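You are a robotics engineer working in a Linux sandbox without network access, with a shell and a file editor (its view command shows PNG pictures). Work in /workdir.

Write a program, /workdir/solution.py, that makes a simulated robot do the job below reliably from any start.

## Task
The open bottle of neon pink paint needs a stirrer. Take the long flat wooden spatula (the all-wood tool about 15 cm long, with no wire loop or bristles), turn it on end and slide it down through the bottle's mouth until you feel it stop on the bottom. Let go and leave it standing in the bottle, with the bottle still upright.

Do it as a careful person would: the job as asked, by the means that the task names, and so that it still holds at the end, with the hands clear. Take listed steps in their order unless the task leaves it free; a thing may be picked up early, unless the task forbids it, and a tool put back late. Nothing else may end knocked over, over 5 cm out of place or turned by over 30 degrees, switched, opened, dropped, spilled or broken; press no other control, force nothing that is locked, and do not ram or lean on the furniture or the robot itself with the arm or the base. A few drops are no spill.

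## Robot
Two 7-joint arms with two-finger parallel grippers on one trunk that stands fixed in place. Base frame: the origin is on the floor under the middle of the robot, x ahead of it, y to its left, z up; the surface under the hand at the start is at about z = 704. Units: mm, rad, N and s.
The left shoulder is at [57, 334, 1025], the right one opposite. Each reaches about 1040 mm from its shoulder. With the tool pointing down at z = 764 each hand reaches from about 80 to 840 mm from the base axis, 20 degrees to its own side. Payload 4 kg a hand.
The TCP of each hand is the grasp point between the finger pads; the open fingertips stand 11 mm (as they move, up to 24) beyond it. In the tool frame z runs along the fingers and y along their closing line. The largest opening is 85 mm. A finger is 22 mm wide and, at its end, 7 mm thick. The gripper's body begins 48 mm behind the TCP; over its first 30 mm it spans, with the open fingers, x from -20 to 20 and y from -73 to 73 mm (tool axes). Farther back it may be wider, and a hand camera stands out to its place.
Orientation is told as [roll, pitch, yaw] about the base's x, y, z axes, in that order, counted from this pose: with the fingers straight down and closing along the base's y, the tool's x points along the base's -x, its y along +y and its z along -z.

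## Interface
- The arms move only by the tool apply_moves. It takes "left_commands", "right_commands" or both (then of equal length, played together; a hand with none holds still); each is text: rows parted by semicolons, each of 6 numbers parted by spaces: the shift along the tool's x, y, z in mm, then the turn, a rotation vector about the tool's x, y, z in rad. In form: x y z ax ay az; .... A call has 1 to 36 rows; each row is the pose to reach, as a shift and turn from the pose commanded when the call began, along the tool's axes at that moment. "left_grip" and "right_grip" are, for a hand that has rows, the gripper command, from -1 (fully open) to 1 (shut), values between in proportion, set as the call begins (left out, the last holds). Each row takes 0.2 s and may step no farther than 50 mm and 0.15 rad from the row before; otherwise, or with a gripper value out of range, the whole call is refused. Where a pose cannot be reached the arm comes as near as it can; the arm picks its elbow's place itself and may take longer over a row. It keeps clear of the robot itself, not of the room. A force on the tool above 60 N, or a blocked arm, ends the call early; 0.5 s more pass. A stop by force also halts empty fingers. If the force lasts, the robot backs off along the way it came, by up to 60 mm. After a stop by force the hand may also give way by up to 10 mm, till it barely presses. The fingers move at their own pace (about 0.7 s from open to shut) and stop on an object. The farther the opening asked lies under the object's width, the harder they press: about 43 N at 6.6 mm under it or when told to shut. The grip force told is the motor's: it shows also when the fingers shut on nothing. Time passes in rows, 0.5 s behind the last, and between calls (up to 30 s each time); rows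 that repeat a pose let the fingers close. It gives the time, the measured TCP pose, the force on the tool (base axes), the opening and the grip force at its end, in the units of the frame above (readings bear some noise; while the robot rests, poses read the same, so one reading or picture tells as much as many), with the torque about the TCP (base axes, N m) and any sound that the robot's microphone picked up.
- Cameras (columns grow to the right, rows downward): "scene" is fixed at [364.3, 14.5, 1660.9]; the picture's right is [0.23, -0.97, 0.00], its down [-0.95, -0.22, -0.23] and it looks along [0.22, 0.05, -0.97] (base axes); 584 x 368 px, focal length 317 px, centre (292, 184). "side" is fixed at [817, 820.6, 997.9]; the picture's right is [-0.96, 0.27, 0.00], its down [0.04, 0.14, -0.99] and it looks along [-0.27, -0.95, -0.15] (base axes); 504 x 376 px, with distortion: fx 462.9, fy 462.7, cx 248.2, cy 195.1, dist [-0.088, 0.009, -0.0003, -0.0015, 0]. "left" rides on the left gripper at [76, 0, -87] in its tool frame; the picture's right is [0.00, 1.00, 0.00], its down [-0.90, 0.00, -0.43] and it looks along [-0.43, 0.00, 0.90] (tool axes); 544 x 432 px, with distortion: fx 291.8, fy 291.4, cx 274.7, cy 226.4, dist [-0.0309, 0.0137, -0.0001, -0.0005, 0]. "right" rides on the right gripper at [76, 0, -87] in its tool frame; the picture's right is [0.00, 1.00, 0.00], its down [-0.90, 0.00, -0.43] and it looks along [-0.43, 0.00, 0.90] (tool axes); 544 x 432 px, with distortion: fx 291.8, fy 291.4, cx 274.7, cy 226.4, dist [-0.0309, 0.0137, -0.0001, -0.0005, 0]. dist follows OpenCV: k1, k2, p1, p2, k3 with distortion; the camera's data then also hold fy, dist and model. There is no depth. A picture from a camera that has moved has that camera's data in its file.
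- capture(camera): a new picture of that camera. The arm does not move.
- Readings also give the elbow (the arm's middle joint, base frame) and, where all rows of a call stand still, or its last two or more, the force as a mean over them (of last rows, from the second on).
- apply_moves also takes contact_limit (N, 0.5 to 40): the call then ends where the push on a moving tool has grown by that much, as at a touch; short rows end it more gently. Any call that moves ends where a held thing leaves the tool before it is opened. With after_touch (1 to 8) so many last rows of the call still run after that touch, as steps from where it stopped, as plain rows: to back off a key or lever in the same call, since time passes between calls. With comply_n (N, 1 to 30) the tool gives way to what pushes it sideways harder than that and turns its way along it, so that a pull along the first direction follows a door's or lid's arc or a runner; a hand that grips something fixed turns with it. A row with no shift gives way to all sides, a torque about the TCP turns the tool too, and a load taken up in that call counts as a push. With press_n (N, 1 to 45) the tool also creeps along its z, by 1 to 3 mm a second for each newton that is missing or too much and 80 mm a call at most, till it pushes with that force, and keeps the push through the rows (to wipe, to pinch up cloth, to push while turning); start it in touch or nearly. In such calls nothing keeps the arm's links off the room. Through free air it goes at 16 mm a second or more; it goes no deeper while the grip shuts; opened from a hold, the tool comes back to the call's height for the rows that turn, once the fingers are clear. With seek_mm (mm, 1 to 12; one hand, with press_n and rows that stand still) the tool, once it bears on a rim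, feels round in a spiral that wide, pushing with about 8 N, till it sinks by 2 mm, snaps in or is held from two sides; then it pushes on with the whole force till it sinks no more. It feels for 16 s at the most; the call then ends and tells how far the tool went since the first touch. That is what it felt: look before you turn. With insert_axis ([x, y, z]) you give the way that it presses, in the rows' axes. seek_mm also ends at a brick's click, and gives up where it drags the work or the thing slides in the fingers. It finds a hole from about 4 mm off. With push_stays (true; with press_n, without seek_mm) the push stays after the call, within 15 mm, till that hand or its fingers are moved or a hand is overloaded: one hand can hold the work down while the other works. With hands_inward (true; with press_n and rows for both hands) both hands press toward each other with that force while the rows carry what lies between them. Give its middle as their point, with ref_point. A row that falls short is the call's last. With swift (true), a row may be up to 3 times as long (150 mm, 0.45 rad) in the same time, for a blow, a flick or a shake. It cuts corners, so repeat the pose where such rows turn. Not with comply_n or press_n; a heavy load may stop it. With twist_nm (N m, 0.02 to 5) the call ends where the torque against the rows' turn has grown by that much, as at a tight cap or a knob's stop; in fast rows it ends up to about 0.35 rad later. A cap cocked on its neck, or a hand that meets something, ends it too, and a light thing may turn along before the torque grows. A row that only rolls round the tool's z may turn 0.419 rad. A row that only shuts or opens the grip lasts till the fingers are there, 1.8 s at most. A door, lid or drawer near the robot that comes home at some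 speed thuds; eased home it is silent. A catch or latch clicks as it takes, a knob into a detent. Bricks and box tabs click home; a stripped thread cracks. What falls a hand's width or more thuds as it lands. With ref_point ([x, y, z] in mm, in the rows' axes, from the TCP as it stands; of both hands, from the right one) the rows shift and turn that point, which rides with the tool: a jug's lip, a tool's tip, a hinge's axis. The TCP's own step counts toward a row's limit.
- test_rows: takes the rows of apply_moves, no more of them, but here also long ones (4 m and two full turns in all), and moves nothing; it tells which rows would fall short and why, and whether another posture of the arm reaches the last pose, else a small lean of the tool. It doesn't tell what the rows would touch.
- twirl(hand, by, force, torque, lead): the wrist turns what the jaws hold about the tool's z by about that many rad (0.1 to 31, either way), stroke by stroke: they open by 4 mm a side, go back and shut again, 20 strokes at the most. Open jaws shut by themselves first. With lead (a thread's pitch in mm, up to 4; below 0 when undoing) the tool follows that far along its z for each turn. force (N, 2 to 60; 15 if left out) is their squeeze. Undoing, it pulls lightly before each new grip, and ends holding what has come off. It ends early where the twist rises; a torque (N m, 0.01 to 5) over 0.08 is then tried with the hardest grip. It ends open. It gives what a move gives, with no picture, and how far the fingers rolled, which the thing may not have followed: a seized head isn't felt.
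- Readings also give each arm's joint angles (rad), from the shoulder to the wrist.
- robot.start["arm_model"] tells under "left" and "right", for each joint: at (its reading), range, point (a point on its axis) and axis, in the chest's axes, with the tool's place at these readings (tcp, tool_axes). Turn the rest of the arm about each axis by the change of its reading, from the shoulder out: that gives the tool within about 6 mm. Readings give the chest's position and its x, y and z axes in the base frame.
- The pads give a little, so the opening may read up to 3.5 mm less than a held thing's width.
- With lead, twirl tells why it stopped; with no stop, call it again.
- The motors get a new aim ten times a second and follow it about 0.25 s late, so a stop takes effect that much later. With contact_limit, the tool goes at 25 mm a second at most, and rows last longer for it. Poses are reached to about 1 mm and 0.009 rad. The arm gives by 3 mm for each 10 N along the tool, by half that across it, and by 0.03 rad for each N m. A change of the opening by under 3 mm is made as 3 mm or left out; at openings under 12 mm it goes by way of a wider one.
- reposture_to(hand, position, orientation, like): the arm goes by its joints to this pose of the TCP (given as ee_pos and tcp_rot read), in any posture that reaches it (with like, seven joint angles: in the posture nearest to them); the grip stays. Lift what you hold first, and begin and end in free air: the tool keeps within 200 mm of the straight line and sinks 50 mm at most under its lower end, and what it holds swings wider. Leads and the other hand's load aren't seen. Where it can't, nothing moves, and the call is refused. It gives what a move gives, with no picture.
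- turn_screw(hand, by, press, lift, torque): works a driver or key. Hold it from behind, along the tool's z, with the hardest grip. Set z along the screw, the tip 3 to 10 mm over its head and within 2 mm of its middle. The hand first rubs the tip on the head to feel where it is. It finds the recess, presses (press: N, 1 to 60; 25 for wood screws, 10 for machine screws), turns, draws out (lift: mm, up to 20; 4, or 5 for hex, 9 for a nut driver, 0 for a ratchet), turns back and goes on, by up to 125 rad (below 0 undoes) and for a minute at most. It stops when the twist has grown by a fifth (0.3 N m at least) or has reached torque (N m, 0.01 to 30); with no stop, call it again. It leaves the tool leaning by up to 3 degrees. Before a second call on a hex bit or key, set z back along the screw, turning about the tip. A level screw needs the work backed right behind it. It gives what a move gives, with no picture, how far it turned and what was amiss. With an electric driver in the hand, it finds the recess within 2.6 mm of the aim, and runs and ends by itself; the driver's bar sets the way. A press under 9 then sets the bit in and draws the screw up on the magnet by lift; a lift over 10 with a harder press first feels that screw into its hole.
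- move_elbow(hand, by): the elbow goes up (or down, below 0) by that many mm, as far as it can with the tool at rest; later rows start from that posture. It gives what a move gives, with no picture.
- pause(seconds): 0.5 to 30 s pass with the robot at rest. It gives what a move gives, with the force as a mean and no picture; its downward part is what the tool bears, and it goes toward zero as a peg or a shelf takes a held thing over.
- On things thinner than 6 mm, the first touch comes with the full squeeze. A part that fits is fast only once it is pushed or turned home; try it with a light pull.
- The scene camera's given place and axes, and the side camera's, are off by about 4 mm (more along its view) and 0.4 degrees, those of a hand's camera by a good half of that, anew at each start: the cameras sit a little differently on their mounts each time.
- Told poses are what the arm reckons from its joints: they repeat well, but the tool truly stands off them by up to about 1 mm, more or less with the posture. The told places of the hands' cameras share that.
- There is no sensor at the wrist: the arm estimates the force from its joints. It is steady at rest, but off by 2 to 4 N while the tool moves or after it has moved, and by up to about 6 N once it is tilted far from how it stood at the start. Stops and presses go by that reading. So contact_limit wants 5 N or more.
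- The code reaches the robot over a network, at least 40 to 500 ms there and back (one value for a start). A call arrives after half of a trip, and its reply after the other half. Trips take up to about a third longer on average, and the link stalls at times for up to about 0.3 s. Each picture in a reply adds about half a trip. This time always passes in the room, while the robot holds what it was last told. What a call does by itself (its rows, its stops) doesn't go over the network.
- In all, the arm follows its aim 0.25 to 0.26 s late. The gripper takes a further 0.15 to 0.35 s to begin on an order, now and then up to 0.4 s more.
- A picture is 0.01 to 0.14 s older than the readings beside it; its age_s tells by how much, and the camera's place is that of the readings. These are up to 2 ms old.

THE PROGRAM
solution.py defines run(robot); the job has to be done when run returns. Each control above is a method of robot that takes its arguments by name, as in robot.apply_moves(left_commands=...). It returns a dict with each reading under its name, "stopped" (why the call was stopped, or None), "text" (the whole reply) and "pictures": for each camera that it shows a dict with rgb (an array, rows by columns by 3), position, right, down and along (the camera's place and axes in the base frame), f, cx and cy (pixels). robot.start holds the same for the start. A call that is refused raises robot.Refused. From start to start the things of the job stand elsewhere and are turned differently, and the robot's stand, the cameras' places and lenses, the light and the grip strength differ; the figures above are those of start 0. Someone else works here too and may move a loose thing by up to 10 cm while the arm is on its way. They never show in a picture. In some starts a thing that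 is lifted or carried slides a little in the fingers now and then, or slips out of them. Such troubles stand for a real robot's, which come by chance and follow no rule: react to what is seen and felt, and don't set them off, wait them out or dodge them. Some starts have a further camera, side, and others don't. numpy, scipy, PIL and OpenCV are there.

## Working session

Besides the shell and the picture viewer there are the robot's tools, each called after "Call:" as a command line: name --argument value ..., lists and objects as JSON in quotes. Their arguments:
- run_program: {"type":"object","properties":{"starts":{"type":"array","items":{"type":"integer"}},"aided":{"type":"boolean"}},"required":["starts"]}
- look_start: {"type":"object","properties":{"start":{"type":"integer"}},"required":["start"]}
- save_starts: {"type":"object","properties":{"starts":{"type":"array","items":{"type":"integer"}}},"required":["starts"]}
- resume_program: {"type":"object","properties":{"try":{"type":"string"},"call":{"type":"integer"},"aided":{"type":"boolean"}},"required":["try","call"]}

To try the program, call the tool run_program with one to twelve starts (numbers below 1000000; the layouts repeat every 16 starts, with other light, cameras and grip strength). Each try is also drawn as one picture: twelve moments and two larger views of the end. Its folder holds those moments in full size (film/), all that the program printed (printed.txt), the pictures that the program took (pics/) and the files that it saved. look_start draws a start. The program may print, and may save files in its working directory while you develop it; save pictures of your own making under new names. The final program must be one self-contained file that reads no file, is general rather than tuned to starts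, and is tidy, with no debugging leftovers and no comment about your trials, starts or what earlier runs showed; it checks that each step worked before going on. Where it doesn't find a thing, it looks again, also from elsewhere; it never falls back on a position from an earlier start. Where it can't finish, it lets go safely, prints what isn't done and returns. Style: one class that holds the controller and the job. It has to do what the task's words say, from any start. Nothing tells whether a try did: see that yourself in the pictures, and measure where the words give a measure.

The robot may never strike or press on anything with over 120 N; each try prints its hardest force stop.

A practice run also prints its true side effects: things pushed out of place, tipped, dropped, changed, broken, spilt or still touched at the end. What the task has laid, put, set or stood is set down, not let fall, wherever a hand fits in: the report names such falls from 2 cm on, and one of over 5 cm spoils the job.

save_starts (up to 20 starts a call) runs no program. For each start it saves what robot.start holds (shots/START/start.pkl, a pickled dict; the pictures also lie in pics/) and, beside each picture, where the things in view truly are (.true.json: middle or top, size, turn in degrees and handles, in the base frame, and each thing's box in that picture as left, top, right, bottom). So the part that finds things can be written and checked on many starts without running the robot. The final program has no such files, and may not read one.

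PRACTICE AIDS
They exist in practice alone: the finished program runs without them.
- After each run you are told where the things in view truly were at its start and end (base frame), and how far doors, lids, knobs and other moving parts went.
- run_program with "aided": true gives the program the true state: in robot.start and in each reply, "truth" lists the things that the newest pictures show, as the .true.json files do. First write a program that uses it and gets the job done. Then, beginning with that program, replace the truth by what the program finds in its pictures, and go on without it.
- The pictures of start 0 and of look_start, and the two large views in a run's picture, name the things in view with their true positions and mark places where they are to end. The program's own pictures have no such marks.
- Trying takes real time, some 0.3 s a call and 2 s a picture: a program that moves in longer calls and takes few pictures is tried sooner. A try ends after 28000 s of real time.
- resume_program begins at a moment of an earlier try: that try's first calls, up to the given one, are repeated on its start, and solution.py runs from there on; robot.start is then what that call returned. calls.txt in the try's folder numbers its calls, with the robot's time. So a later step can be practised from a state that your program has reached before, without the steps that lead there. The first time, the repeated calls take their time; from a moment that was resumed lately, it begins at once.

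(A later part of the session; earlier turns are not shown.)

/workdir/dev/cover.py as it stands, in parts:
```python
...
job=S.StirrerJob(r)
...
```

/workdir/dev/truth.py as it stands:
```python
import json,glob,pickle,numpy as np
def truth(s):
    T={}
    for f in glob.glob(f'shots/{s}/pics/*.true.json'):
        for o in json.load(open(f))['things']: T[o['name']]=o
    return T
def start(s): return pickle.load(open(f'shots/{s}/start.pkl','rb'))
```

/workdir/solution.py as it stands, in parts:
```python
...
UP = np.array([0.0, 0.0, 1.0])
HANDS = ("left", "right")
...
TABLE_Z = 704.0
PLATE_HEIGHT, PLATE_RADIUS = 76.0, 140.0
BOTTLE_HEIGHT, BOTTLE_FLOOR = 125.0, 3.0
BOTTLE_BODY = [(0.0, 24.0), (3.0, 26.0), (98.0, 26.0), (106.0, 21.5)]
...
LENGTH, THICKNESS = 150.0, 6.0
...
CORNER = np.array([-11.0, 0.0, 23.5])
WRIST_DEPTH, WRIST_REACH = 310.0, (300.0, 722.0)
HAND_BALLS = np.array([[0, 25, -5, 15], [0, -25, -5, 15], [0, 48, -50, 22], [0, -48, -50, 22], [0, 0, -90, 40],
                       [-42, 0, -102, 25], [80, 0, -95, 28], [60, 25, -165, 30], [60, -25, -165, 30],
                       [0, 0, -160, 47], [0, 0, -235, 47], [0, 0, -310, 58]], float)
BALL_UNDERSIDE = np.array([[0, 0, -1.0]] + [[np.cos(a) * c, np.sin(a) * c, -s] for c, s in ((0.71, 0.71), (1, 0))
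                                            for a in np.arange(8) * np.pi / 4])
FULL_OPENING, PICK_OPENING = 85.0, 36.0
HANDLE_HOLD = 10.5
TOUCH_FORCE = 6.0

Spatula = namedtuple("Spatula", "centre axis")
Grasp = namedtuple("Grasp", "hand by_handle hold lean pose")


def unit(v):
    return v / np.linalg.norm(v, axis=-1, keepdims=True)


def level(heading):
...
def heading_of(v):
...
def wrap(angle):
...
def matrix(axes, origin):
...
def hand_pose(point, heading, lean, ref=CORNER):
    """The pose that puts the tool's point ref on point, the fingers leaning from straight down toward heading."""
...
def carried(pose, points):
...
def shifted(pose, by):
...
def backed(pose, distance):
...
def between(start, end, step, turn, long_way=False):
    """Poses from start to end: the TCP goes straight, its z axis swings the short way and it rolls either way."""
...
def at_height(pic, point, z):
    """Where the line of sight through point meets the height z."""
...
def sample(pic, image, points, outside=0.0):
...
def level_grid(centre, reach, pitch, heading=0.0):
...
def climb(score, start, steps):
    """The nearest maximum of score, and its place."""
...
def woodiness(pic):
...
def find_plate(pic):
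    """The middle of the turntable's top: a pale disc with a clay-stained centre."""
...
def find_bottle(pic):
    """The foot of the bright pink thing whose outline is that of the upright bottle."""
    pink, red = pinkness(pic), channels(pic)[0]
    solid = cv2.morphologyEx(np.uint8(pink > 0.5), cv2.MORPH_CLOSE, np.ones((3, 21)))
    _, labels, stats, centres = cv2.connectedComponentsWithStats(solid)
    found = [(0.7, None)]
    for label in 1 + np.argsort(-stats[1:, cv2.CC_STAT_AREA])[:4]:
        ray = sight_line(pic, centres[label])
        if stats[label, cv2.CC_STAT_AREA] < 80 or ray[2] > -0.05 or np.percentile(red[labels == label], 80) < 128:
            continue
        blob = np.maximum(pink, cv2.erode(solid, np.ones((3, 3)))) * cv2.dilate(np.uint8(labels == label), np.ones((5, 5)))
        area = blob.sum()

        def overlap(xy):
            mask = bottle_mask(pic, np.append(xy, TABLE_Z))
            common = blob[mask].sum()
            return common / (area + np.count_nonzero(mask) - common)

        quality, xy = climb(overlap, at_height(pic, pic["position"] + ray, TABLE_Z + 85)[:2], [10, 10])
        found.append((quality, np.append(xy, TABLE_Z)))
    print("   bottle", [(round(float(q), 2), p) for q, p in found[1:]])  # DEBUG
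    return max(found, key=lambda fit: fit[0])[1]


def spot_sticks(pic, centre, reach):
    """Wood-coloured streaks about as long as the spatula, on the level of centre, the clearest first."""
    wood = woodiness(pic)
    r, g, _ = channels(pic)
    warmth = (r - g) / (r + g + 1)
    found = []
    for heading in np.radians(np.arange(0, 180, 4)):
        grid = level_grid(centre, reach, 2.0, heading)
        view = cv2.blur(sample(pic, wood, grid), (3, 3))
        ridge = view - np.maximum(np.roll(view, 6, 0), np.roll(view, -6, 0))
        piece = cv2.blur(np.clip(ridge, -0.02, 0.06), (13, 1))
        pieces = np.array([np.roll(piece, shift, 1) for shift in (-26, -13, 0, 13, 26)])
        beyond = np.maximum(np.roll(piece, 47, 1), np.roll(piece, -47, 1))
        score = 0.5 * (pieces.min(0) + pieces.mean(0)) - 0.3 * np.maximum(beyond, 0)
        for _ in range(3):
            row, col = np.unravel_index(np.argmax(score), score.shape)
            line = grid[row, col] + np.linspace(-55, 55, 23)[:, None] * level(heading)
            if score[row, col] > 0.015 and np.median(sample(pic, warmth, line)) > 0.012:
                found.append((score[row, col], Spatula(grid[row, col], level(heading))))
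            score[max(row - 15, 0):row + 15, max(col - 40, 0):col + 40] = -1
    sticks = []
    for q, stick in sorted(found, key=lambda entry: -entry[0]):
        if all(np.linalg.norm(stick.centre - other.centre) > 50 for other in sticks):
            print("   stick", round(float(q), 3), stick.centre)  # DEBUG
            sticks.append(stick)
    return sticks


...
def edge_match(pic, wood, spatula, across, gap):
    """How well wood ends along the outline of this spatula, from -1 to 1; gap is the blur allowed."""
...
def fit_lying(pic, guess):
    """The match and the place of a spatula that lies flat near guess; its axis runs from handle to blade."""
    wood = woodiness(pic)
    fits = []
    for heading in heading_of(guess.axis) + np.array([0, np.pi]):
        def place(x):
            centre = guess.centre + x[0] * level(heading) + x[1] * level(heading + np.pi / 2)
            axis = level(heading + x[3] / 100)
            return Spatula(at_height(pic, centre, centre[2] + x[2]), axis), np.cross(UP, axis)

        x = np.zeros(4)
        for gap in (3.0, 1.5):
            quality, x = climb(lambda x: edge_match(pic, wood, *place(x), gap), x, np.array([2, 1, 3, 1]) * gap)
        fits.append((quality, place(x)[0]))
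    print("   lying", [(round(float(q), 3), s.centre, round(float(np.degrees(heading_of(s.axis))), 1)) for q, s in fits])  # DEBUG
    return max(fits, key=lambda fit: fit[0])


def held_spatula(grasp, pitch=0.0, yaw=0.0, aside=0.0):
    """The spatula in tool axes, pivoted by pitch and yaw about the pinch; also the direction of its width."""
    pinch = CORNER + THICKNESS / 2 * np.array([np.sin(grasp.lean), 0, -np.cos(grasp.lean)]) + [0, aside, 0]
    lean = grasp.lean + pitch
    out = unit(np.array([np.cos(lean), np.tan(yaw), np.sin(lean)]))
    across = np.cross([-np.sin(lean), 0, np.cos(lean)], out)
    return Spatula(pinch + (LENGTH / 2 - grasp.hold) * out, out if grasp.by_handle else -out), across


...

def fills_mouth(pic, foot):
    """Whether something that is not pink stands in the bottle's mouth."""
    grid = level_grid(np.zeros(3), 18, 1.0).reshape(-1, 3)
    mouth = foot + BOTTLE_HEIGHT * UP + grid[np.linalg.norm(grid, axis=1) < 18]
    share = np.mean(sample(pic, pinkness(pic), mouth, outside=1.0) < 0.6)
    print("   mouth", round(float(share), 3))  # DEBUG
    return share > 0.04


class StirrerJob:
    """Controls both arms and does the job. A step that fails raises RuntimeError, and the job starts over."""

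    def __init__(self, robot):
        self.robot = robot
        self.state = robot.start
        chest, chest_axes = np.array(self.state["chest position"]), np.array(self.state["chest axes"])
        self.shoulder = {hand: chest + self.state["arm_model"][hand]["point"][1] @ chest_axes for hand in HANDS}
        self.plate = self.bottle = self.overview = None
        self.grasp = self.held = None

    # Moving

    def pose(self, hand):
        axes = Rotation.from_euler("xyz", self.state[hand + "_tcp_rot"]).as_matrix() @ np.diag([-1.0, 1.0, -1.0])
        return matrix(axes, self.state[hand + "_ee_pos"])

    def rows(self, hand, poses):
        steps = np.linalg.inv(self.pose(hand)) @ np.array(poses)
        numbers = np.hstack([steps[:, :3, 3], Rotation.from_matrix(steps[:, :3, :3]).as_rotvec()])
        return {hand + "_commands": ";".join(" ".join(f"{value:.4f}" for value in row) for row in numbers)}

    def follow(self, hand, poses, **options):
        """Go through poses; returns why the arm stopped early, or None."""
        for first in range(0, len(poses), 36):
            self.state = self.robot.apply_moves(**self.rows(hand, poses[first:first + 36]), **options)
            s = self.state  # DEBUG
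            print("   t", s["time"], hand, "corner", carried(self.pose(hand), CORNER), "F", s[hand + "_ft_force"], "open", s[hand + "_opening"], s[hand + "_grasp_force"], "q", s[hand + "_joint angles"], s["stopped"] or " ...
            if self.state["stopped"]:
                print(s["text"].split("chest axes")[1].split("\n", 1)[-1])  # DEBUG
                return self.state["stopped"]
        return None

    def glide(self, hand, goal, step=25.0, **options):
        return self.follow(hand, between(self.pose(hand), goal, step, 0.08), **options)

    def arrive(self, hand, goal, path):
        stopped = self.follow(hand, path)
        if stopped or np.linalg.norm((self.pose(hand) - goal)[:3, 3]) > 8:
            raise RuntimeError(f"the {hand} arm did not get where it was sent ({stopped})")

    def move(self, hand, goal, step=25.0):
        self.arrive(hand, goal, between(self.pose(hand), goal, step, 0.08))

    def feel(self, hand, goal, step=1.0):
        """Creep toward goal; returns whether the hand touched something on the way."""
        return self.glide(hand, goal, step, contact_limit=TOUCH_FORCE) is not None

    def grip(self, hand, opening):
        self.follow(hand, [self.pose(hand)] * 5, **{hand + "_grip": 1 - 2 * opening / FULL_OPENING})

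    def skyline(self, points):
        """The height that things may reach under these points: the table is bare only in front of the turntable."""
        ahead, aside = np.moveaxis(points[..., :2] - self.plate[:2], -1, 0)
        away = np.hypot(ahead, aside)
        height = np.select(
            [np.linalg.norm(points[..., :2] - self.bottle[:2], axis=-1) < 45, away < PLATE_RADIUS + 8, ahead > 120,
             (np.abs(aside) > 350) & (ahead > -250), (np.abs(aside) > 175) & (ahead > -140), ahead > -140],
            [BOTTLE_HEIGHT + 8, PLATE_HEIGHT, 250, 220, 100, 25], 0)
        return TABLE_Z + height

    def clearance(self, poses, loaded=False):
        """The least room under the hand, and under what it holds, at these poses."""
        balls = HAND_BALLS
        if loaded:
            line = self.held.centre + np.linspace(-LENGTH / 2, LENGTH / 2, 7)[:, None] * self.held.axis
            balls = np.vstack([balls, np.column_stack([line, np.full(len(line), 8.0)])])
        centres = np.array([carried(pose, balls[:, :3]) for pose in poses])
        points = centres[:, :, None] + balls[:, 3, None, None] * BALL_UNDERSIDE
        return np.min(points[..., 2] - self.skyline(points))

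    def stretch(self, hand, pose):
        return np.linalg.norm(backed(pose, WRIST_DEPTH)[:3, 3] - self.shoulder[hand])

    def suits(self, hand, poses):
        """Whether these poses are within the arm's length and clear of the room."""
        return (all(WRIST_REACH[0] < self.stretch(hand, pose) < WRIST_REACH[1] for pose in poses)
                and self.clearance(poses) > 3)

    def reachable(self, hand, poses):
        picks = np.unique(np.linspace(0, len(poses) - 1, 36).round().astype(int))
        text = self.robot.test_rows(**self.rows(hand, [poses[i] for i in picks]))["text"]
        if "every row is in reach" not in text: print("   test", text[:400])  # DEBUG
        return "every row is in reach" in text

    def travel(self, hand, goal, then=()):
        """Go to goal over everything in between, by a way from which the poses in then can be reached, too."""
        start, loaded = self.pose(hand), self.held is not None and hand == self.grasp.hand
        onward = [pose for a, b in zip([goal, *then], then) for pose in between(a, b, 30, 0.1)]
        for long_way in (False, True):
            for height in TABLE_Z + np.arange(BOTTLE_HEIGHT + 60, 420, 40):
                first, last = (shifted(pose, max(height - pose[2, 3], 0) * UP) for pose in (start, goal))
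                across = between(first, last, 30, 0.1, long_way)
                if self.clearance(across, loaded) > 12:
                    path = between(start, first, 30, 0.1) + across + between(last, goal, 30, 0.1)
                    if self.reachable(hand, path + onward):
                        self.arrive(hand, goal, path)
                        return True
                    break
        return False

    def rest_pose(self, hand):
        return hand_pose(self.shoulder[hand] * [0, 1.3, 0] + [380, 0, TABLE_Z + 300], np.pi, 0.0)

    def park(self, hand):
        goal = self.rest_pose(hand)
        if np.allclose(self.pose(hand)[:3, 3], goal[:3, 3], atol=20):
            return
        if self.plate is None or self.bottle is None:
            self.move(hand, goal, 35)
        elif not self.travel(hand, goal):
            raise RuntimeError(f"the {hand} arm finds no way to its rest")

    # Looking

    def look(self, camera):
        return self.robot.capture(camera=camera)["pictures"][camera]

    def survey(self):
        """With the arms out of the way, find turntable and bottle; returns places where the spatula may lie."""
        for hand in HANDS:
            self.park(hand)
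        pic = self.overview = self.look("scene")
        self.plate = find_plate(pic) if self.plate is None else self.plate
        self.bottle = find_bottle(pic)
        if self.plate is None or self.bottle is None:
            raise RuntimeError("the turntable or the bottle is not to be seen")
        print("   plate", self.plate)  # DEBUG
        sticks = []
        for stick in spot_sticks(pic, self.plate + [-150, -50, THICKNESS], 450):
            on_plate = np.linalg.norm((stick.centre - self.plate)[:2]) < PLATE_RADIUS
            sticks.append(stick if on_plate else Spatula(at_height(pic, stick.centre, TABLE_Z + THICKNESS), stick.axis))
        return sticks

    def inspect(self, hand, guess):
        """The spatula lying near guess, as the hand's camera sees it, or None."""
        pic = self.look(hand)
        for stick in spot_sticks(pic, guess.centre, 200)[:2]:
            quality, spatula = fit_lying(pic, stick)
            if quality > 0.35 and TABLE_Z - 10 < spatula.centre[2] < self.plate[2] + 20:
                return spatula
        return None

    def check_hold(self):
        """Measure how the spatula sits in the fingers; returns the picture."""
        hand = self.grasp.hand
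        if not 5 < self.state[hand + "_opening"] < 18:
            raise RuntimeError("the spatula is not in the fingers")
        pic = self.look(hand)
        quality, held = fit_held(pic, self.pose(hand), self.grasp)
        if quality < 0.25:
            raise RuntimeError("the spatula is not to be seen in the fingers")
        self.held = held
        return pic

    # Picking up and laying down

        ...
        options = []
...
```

```bash
cd /workdir && cp solution.py dev/sol_v1.py && python3 - <<'EOF'
import re
s=open('solution.py').read()

# ---- constants
s=s.replace('''PLATE_HEIGHT, PLATE_RADIUS = 76.0, 140.0
''','''PLATE_HEIGHT, PLATE_RADIUS, MAT_HEIGHT = 76.0, 140.0, 17.0
''')
s=s.replace('''HANDLE_HOLD = 10.5
TOUCH_FORCE = 6.0
''','''HANDLE_HOLD, MIDDLE_HOLD = 10.5, 45.0
TOUCH_FORCE = 6.0
''')
s=s.replace('''Grasp = namedtuple("Grasp", "hand by_handle hold lean pose")''','''Grasp = namedtuple("Grasp", "hand by_handle hold lean skew pose")''')

a=s.index('def held_spatula'); b=s.index('def fills_mouth')
s=s[:a]+'''def held_spatula(grasp, pitch=0.0, yaw=0.0, aside=0.0, slide=0.0):
    """The spatula in tool axes, pivoted about the pinch and slid out of it; also the direction of its width."""
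    pinch = CORNER + THICKNESS / 2 * np.array([np.sin(grasp.lean), 0, -np.cos(grasp.lean)]) + [0, aside, 0]
    lean = grasp.lean + pitch
    out = unit(np.array([np.cos(lean), np.tan(yaw), np.sin(lean)]))
    across = np.cross([-np.sin(lean), 0, np.cos(lean)], out)
    return Spatula(pinch + (LENGTH / 2 - grasp.hold + slide) * out, out if grasp.by_handle else -out), across


def fit_held(pic, pose, grasp):
    """The match, and the spatula in tool axes, as the hand's own camera sees it."""
    wood = woodiness(pic)

    def place(x):
        return held_spatula(grasp, x[0] / 100, x[1] / 100, x[2], x[3])

    def match(x, gap):
        spatula, across = place(x)
        axes = pose[:3, :3]
        return edge_match(pic, wood, Spatula(carried(pose, spatula.centre), axes @ spatula.axis), axes @ across, gap)

    coarse = [(pitch, yaw, aside, 0) for pitch in range(-16, 64, 4) for yaw in range(-15, 16, 3) for aside in (-3, 0, 3)]
    starts = sorted(coarse, key=lambda x: -match(x, 3.0))[:4]
    quality, x = max((climb(lambda x: match(x, 1.5), start, [3, 1.5, 1.5, 3]) for start in starts), key=lambda fit: fit[0])
    log("held", round(float(quality), 3), "pitch, yaw deg", np.degrees(x[:2] / 100), "aside, slide", x[2:])  # DEBUG
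    return quality, place(x)[0]


'''+s[b:]
s=s.replace('print("   bottle"','log("bottle"').replace('print("   stick"','log("stick"').replace('print("   lying"','log("lying"').replace('print("   mouth"','log("mouth"')
s=s.replace('''def unit(v):''','''def log(*words):  # DEBUG
    with open("log.txt", "a") as out: print(*words, file=out)  # DEBUG
# DEBUG
# DEBUG
def unit(v):''',1)

a=s.index('class StirrerJob')
s=s[:a]+'''class StirrerJob:
    """Controls both arms and does the job. A step that fails raises RuntimeError, and the job starts over."""

    def __init__(self, robot):
        self.robot = robot
        self.state = robot.start
        chest, chest_axes = np.array(self.state["chest position"]), np.array(self.state["chest axes"])
        self.shoulder = {hand: chest + self.state["arm_model"][hand]["point"][1] @ chest_axes for hand in HANDS}
        self.plate = self.bottle = self.overview = None
        self.grasp = self.held = None

    # Moving

    def pose(self, hand):
        axes = Rotation.from_euler("xyz", self.state[hand + "_tcp_rot"]).as_matrix() @ np.diag([-1.0, 1.0, -1.0])
        return matrix(axes, self.state[hand + "_ee_pos"])

    def rows(self, hand, poses):
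        steps = np.linalg.inv(self.pose(hand)) @ np.array(poses)
        numbers = np.hstack([steps[:, :3, 3], Rotation.from_matrix(steps[:, :3, :3]).as_rotvec()])
        return {hand + "_commands": ";".join(" ".join(f"{value:.4f}" for value in row) for row in numbers)}

    def follow(self, hand, poses, **options):
        """Go through poses; returns why the arm stopped early, or None."""
        for first in range(0, len(poses), 36):
            self.state = self.robot.apply_moves(**self.rows(hand, poses[first:first + 36]), **options)
            stopped = self.state["stopped"]
            s = self.state  # DEBUG
            log("   t", s["time"], hand, "corner", carried(self.pose(hand), CORNER), "F", s[hand + "_ft_force"], "open", s[hand + "_opening"], s[hand + "_grasp_force"], "q", np.array(s[hand + "_joint angles"]), (s["stopped"] or "")[:110], s.get("sound", ""))  # DEBUG
            self.check_grip()
            if stopped:
                return stopped
        return None

    def check_grip(self):
        """Make sure that the fingers still press on the spatula, if they held it."""
        if self.grasp is None:
            return
        hand = self.grasp.hand
        if self.state[hand + "_grasp_force"] < 8:
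            self.state = self.robot.pause(seconds=1.0)
            log("weak grip", self.state[hand + "_opening"], self.state[hand + "_grasp_force"])  # DEBUG
        if not 4 < self.state[hand + "_opening"] < 24:
            self.grasp = self.held = None
            raise RuntimeError("the spatula is not in the fingers")

    def arrive(self, hand, path):
        stopped = self.follow(hand, path)
        if stopped or np.linalg.norm((self.pose(hand) - path[-1])[:3, 3]) > 8:
            raise RuntimeError(f"the {hand} arm did not get where it was sent ({stopped})")

    def move(self, hand, goal, step=25.0):
        self.arrive(hand, between(self.pose(hand), goal, step, 0.08))

    def feel(self, hand, goal, step=1.0):
        """Creep toward goal; returns whether the hand touched something on the way."""
        return self.follow(hand, between(self.pose(hand), goal, step, 0.08), contact_limit=TOUCH_FORCE) is not None

    def grip(self, hand, opening):
        self.follow(hand, [self.pose(hand)] * 5, **{hand + "_grip": 1 - 2 * opening / FULL_OPENING})

    def skyline(self, points):
        """The height that things may reach under these points: the table is bare only in front of the turntable."""
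        ahead, aside = np.moveaxis(points[..., :2] - self.plate[:2], -1, 0)
        away = np.hypot(ahead, aside)
        height = np.select(
            [np.linalg.norm(points[..., :2] - self.bottle[:2], axis=-1) < 45, away < PLATE_RADIUS + 8, ahead > 120,
             (np.abs(aside) > 350) & (ahead > -250), (np.abs(aside) > 175) & (ahead > -140), ahead > -140],
            [BOTTLE_HEIGHT + 8, PLATE_HEIGHT, 250, 220, 100, MAT_HEIGHT + 5], 0)
        return TABLE_Z + height

    def clearance(self, poses, loaded=False):
        """The least room under the hand, and under what it holds, at these poses."""
        balls = HAND_BALLS
        if loaded:
            line = self.held.centre + np.linspace(-LENGTH / 2, LENGTH / 2, 7)[:, None] * self.held.axis
            balls = np.vstack([balls, np.column_stack([line, np.full(len(line), 8.0)])])
        centres = np.array([carried(pose, balls[:, :3]) for pose in poses])
        points = centres[:, :, None] + balls[:, 3, None, None] * BALL_UNDERSIDE
        return np.min(points[..., 2] - self.skyline(points))

    def stretch(self, hand, pose):
        return np.linalg.norm(backed(pose, WRIST_DEPTH)[:3, 3] - self.shoulder[hand])

    def suits(self, hand, poses):
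        """Whether these poses are within the arm's length and clear of the room."""
        return (all(WRIST_REACH[0] < self.stretch(hand, pose) < WRIST_REACH[1] for pose in poses)
                and self.clearance(poses) > 3)

    def reachable(self, hand, poses):
        picks = np.unique(np.linspace(0, len(poses) - 1, 36).round().astype(int))
        text = self.robot.test_rows(**self.rows(hand, [poses[i] for i in picks]))["text"]
        if "every row is in reach" not in text: log("test", hand, text[:400])  # DEBUG
        return "every row is in reach" in text

    def travel(self, hand, goal, then=()):
        """Go to goal over everything in between, by a way from which the poses in then can be reached, too."""
        start, loaded = self.pose(hand), self.grasp is not None and hand == self.grasp.hand
        onward = [pose for a, b in zip([goal, *then], then) for pose in between(a, b, 30, 0.1)]
        for long_way in (False, True):
            for height in TABLE_Z + np.arange(BOTTLE_HEIGHT + 60, 420, 40):
                first, last = (shifted(pose, max(height - pose[2, 3], 0) * UP) for pose in (start, goal))
                across = between(first, last, 30, 0.1, long_way)
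                if self.clearance(across, loaded) > 12:
                    path = between(start, first, 30, 0.1) + across + between(last, goal, 30, 0.1)
                    if self.reachable(hand, path + onward):
                        self.arrive(hand, path)
                        return True
                    break
        return False

    def park(self, hand):
        goal = hand_pose(self.shoulder[hand] * [0, 1.3, 0] + [380, 0, TABLE_Z + 300], np.pi, 0.0)
        if np.allclose(self.pose(hand)[:3, 3], goal[:3, 3], atol=20):
            return
        if self.plate is None or self.bottle is None:
            self.move(hand, goal, 35)
        elif not self.travel(hand, goal):
            raise RuntimeError(f"the {hand} arm finds no way to its rest")

    # Looking

    def look(self, camera):
        reply = self.robot.capture(camera=camera)  # DEBUG
        log("look", camera, [(t["name"][:9], t["centre"], t.get("yaw"), t.get("tilt")) for t in reply.get("truth", []) if "spatula" in t["name"] or "pink paint bottle" in t["name"]])  # DEBUG
        for t in reply.get("truth", []):  # DEBUG
            if "spatula" in t["name"] and self.grasp and camera == self.grasp.hand: log("   true hold", 75 - np.linalg.norm(t["centre"] - carried(self.pose(camera), held_spatula(self.grasp._replace(hold=75))[0].centre)), "true centre in tool", carried(np.linalg.inv(self.pose(camera)), np.array(t["centre"])))  # DEBUG
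        return reply["pictures"][camera]  # DEBUG
        return self.robot.capture(camera=camera)["pictures"][camera]

    def views(self):
        """Pictures of the table: from above with the arms out of the way, then from each hand held over it."""
        for hand in HANDS:
            self.park(hand)
        self.overview = self.look("scene")
        yield self.overview
        for hand in HANDS:
            lookout = hand_pose(self.shoulder[hand] * [0, 0.4, 0] + [520, 0, TABLE_Z + 330], np.pi, np.radians(-10))
            self.move(hand, lookout, 35)
            pic = self.look(hand)
            self.park(hand)
            yield pic

    def resting(self, pic, spatula):
        """The spatula moved along the line of sight onto what lies under it: turntable, mat or table."""
        for height in (PLATE_HEIGHT, MAT_HEIGHT, 0):
            centre = at_height(pic, spatula.centre, TABLE_Z + height + THICKNESS - 1)
            offset = (centre - self.plate)[:2]
            if np.linalg.norm(offset) < PLATE_RADIUS or (height < PLATE_HEIGHT and offset[0] > -130):
                break
        return Spatula(centre, spatula.axis)

    def sightings(self):
        """Places where the spatula may lie, from one view after the other; finds turntable and bottle on the way."""
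        for pic in self.views():
            bottle = find_bottle(pic)
            self.bottle = self.bottle if bottle is None else bottle
            self.plate = find_plate(pic) if self.plate is None else self.plate
            log("plate", self.plate)  # DEBUG
            if self.plate is not None and self.bottle is not None:
                sticks = [self.resting(pic, stick) for stick in spot_sticks(pic, self.plate + [-150, -50, THICKNESS], 450)]
                yield from sorted(sticks, key=lambda stick: stick.centre[2] < self.plate[2])[:3]

    def inspect(self, hand, guess):
        """The spatula lying near guess, as the hand's camera sees it, or None."""
        pic = self.look(hand)
        for stick in spot_sticks(pic, guess.centre, 200)[:2]:
            quality, spatula = fit_lying(pic, stick)
            height = self.resting(pic, spatula).centre[2]
            if quality > 0.35 and abs(spatula.centre[2] - height) < 20:
                near = min((-1, 1), key=lambda end: np.linalg.norm(spatula.centre + end * spatula.axis - pic["position"]))
                arm = near * LENGTH / 2 * spatula.axis
                log("-> centre", at_height(pic, spatula.centre + arm, height) - arm, "or", self.resting(pic, spatula).centre)  # DEBUG
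                return Spatula(at_height(pic, spatula.centre + arm, height) - arm, spatula.axis)
        return None

    def check_hold(self):
        """Measure how the spatula sits in the fingers; returns the picture."""
        hand = self.grasp.hand
        pic = self.look(hand)
        quality, held = fit_held(pic, self.pose(hand), self.grasp)
        if quality < 0.25:
            raise RuntimeError("the spatula is not to be seen in the fingers")
        self.held = held
        log("   fit centre in tool", held.centre)  # DEBUG
        return pic

    # Picking up and laying down

    def grasps(self, spatula):
        """The ways to take the spatula, the best first. Askew, the shutting fingers swing it into line."""
        ways = [(True, HANDLE_HOLD, lean, 0) for lean in (50, 45, 55, 40, 35)]
        ways += [(False, hold, lean, 0) for hold in (MIDDLE_HOLD, 28.0) for lean in (50, 45, 55, 40, 30, 20)]
        ways += [(by_handle, MIDDLE_HOLD, 55, side * skew)
                 for skew in (15, 30, 45, 55) for side in (1, -1) for by_handle in (True, False)]
        options = []
        for rank, (by_handle, hold, lean, skew) in enumerate(ways):
            out, lean, skew = spatula.axis if by_handle else -spatula.axis, np.radians(lean), np.radians(skew)
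            point = spatula.centre - (LENGTH / 2 - hold) * out - (THICKNESS - 1) * UP
            pose = hand_pose(point, heading_of(out) + skew, lean)
            for hand in HANDS:
                if self.suits(hand, [pose, shifted(pose, 30 * UP), backed(pose, 110)]):
                    cost = 10 * (hold != HANDLE_HOLD) + rank + max(self.stretch(hand, pose) - 600, 0) / 40
                    options.append((cost, Grasp(hand, by_handle, hold, lean, skew, pose)))
        return [grasp for _, grasp in sorted(options, key=lambda option: option[0])]

    def hover(self, spatula):
        """Bring a hand to where it looks along the spatula, ready to take it; returns that grasp, or None."""
        for grasp in self.grasps(spatula)[:8]:
            self.park(HANDS[grasp.hand == "left"])
            if self.travel(grasp.hand, backed(grasp.pose, 110), then=[grasp.pose]):
                log("hover", grasp[:3], np.degrees(grasp[3:5]))  # DEBUG
                self.grip(grasp.hand, PICK_OPENING / np.cos(grasp.skew))
                return grasp
        return None

    def pick(self, spatula):
        """Take the spatula that is thought to lie there; returns False if it doesn't, or is out of reach."""
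        for _ in range(5):
            grasp = self.hover(spatula)
            spatula = grasp and self.inspect(grasp.hand, spatula)
            if spatula is None:
                return False
            grasp = self.adjusted(grasp, spatula, 40)
            if grasp is None:
                continue
            self.move(grasp.hand, shifted(grasp.pose, 14 * UP), 15)
            seen = self.inspect(grasp.hand, spatula)
            final = seen and self.adjusted(grasp, seen, 10)
            if final:
                self.pinch(final)
                return True
            print("The spatula has been moved.")
            self.move(grasp.hand, backed(grasp.pose, 110))
            spatula = self.inspect(grasp.hand, spatula) or seen or spatula
        return False

    def adjusted(self, grasp, spatula, leeway):
        """The same way to take the spatula where it is now seen, if that is within leeway of the one planned."""
        for other in self.grasps(spatula):
            if (other[:5] == grasp[:5] and np.linalg.norm((other.pose - grasp.pose)[:3, 3]) < leeway
                    and np.allclose(other.pose[:3, :3], grasp.pose[:3, :3], atol=leeway / 100)):
                return other
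        return None

    def touch_down(self, hand, pose):
        """Lower the hand till the fingertips feel the surface that pose puts them on."""
        for _ in range(3):
            if not self.feel(hand, shifted(pose, -14 * UP)):
                break
            if self.pose(hand)[2, 3] < pose[2, 3] + 2.5:
                return
        raise RuntimeError("the fingers do not feel the surface where it should be")

    def pinch(self, grasp):
        hand = grasp.hand
        self.move(hand, shifted(grasp.pose, 7 * UP))
        self.touch_down(hand, grasp.pose)
        self.move(hand, shifted(self.pose(hand), 1.3 * UP))
        self.grip(hand, 0)
        self.grasp, self.held = grasp, held_spatula(grasp)[0]
        self.check_grip()
        self.move(hand, shifted(self.pose(hand), 30 * UP), 8)
        self.check_hold()

    def is_bare(self, spatula):
        """Whether the overview shows plain table all round this place."""
        grid = level_grid(spatula.centre, LENGTH / 2 + 25, 5.0, heading_of(spatula.axis))[12:-12]
        brightest = cv2.blur(self.overview["rgb"].max(2).astype(np.float32), (3, 3))
        values = sample(self.overview, brightest, grid, outside=255.0)
        return np.median(values) < 140 and np.percentile(values, 99) < np.median(values) + 50

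    def lay_down(self):
        """Lay the spatula on the bare table so that a hand can take its handle; returns its place."""
        grasp = self.grasp
        hand, now = grasp.hand, self.pose(grasp.hand)
        facing = heading_of(np.cross(UP, now[:3, 1]))
        options = []
        for ahead in (-260, -320, -380):
            for aside in range(-240, 81, 64):
                centre = np.append(self.plate[:2] + [ahead, aside], TABLE_Z + THICKNESS - 1)
                for heading in np.radians(np.arange(0, 360, 20)):
                    out = level(heading)
                    pose = hand_pose(centre - (LENGTH / 2 - grasp.hold) * out - (THICKNESS - 1) * UP, heading, grasp.lean)
                    spatula = Spatula(centre, out if grasp.by_handle else -out)
                    room = min(np.linalg.norm((centre + d * out - self.bottle)[:2]) for d in (-120, -60, 0, 60, 120))
                    if room > 80 and self.suits(hand, [pose, shifted(pose, 150 * UP), backed(pose, 110)]):
                        retake = hand_pose(centre - 65 * spatula.axis, heading_of(spatula.axis), np.radians(50))
                        stretch = max(self.stretch(hand, pose), min(self.stretch(other, retake) for other in HANDS))
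                        cost = (abs(wrap(heading - facing)) + max(stretch - 620, 0) / 40
                                + max(160 - room, 0) / 60 + np.linalg.norm((pose - now)[:2, 3]) / 400)
                        options.append((cost, pose, spatula))
        for _, pose, spatula in sorted(options, key=lambda option: option[0])[:40]:
            if not (self.is_bare(spatula) and any(other.hold == HANDLE_HOLD for other in self.grasps(spatula))):
                continue
            log("lay", spatula)  # DEBUG
            if self.travel(hand, shifted(pose, 150 * UP), then=[pose]):
                self.check_hold()
                self.move(hand, shifted(pose, 12 * UP), 20)
                self.touch_down(hand, pose)
                self.let_go(PICK_OPENING)
                return spatula
        raise RuntimeError("there is no place to lay the spatula down")

    def let_go(self, opening):
        hand = self.grasp.hand
        self.grasp = self.held = None
        self.grip(hand, opening)
        self.move(hand, shifted(self.pose(hand), 12 * UP), 6)
        self.move(hand, backed(self.pose(hand), 90), 15)

    # Inserting

    def upright_pose(self, heading, height, back=0.0):
        """The pose in which the spatula hangs plumb with its tip this high over the bottle's rim."""
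        axis = self.held.axis
        pose = hand_pose(np.zeros(3), heading, np.arctan2(axis[2], axis[0]) - np.pi / 2,
                         ref=self.held.centre + LENGTH / 2 * axis)
        mouth = self.bottle + BOTTLE_HEIGHT * UP + (back - 2.0) * level(heading)
        return shifted(pose, mouth - height * pose[:3, :3] @ axis)

    def turn_on_end(self):
        """Carry the spatula to the bottle and hang it plumb beside the mouth; returns the hand's heading."""
        hand = self.grasp.hand
        home = heading_of(self.shoulder[hand] - self.bottle)
        for heading in home + np.radians([0, 25, -25, 50, -50, 80, -80, 110, -110]):
            view, above, deep = (self.upright_pose(heading, *place) for place in ((30, 60), (12,), (-BOTTLE_HEIGHT,)))
            if (all(380 < self.stretch(hand, pose) < 700 for pose in (view, above, deep))
                    and self.clearance([view, above]) > 20 and self.travel(hand, view, then=[above, deep])):
                return heading
        raise RuntimeError("the hand finds no way to the bottle")

    def sight_bottle(self):
        """Measure spatula and bottle in one picture; returns how far the bottle is from where it was thought to be."""
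        bottle = find_bottle(self.check_hold())
        if bottle is None:
            bottle = find_bottle(self.look("scene"))
            if bottle is None:
                raise RuntimeError("the bottle is not to be seen")
        moved, self.bottle = np.linalg.norm(bottle - self.bottle), bottle
        return moved

    def insert(self):
        hand = self.grasp.hand
        for _ in range(4):
            heading = self.turn_on_end()
            if self.sight_bottle() > 30:
                continue
            self.move(hand, self.upright_pose(heading, 12), 15)
            if self.sight_bottle() > 12:
                continue
            self.move(hand, self.upright_pose(heading, 8), 15)
            if self.feel(hand, self.upright_pose(heading, -22), 3) or self.sight_bottle() > 10:
                self.move(hand, self.upright_pose(heading, 30), 10)
                continue
            depth = BOTTLE_HEIGHT - BOTTLE_FLOOR
            touched = (self.feel(hand, self.upright_pose(heading, 14 - depth), 5)
                       or self.feel(hand, self.upright_pose(heading, -14 - depth)))
            tip = carried(self.pose(hand), self.held.centre + LENGTH / 2 * self.held.axis)
            log("tip", tip, touched)  # DEBUG
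            self.look(hand)  # DEBUG
            if touched and tip[2] < TABLE_Z + BOTTLE_FLOOR + 12:
                self.let_go(22)
                pic = self.look(hand)
                bottle = find_bottle(pic)
                return bottle is not None and fills_mouth(pic, bottle)
            self.move(hand, self.upright_pose(heading, 30), 10)
        raise RuntimeError("the spatula does not go down to the bottom")

    # The job

    def attempt(self):
        """One round from whatever state the last one left; returns whether the spatula stands in the bottle."""
        if not (self.grasp and self.pick(self.lay_down())) and not any(map(self.pick, self.sightings())):
            raise RuntimeError("the spatula is not found within reach")
        return self.grasp.hold == HANDLE_HOLD and self.insert()

    def run(self):
        np.set_printoptions(precision=1, suppress=True, linewidth=200)  # DEBUG
        for _ in range(6):
            try:
                if self.attempt():
                    for hand in HANDS:
                        self.park(hand)
                    print("The spatula stands in the bottle.")
                    return
            except (RuntimeError, self.robot.Refused) as trouble:
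                print("Starting over:", trouble)
                log("TROUBLE", trouble)  # DEBUG
                self.look("scene")  # DEBUG
        print("Not done.")


def run(robot):
    StirrerJob(robot).run()
'''
open('solution.py','w').write(s)
EOF
python3 dev/cover.py | tail -9
```

```text
778 97 129 handle 71 bad 0 []
778 147 134 handle 56 bad 0 []
778 197 130 handle 67 bad 0 []
828 97 127 handle 64 bad 0 []
828 147 135 handle 60 bad 0 []
828 197 136 handle 61 bad 0 []
878 97 136 handle 69 bad 0 []
878 147 126 handle 62 bad 1 [([88.0, 6.0], 258)]
878 197 137 handle 66 bad 0 []
```

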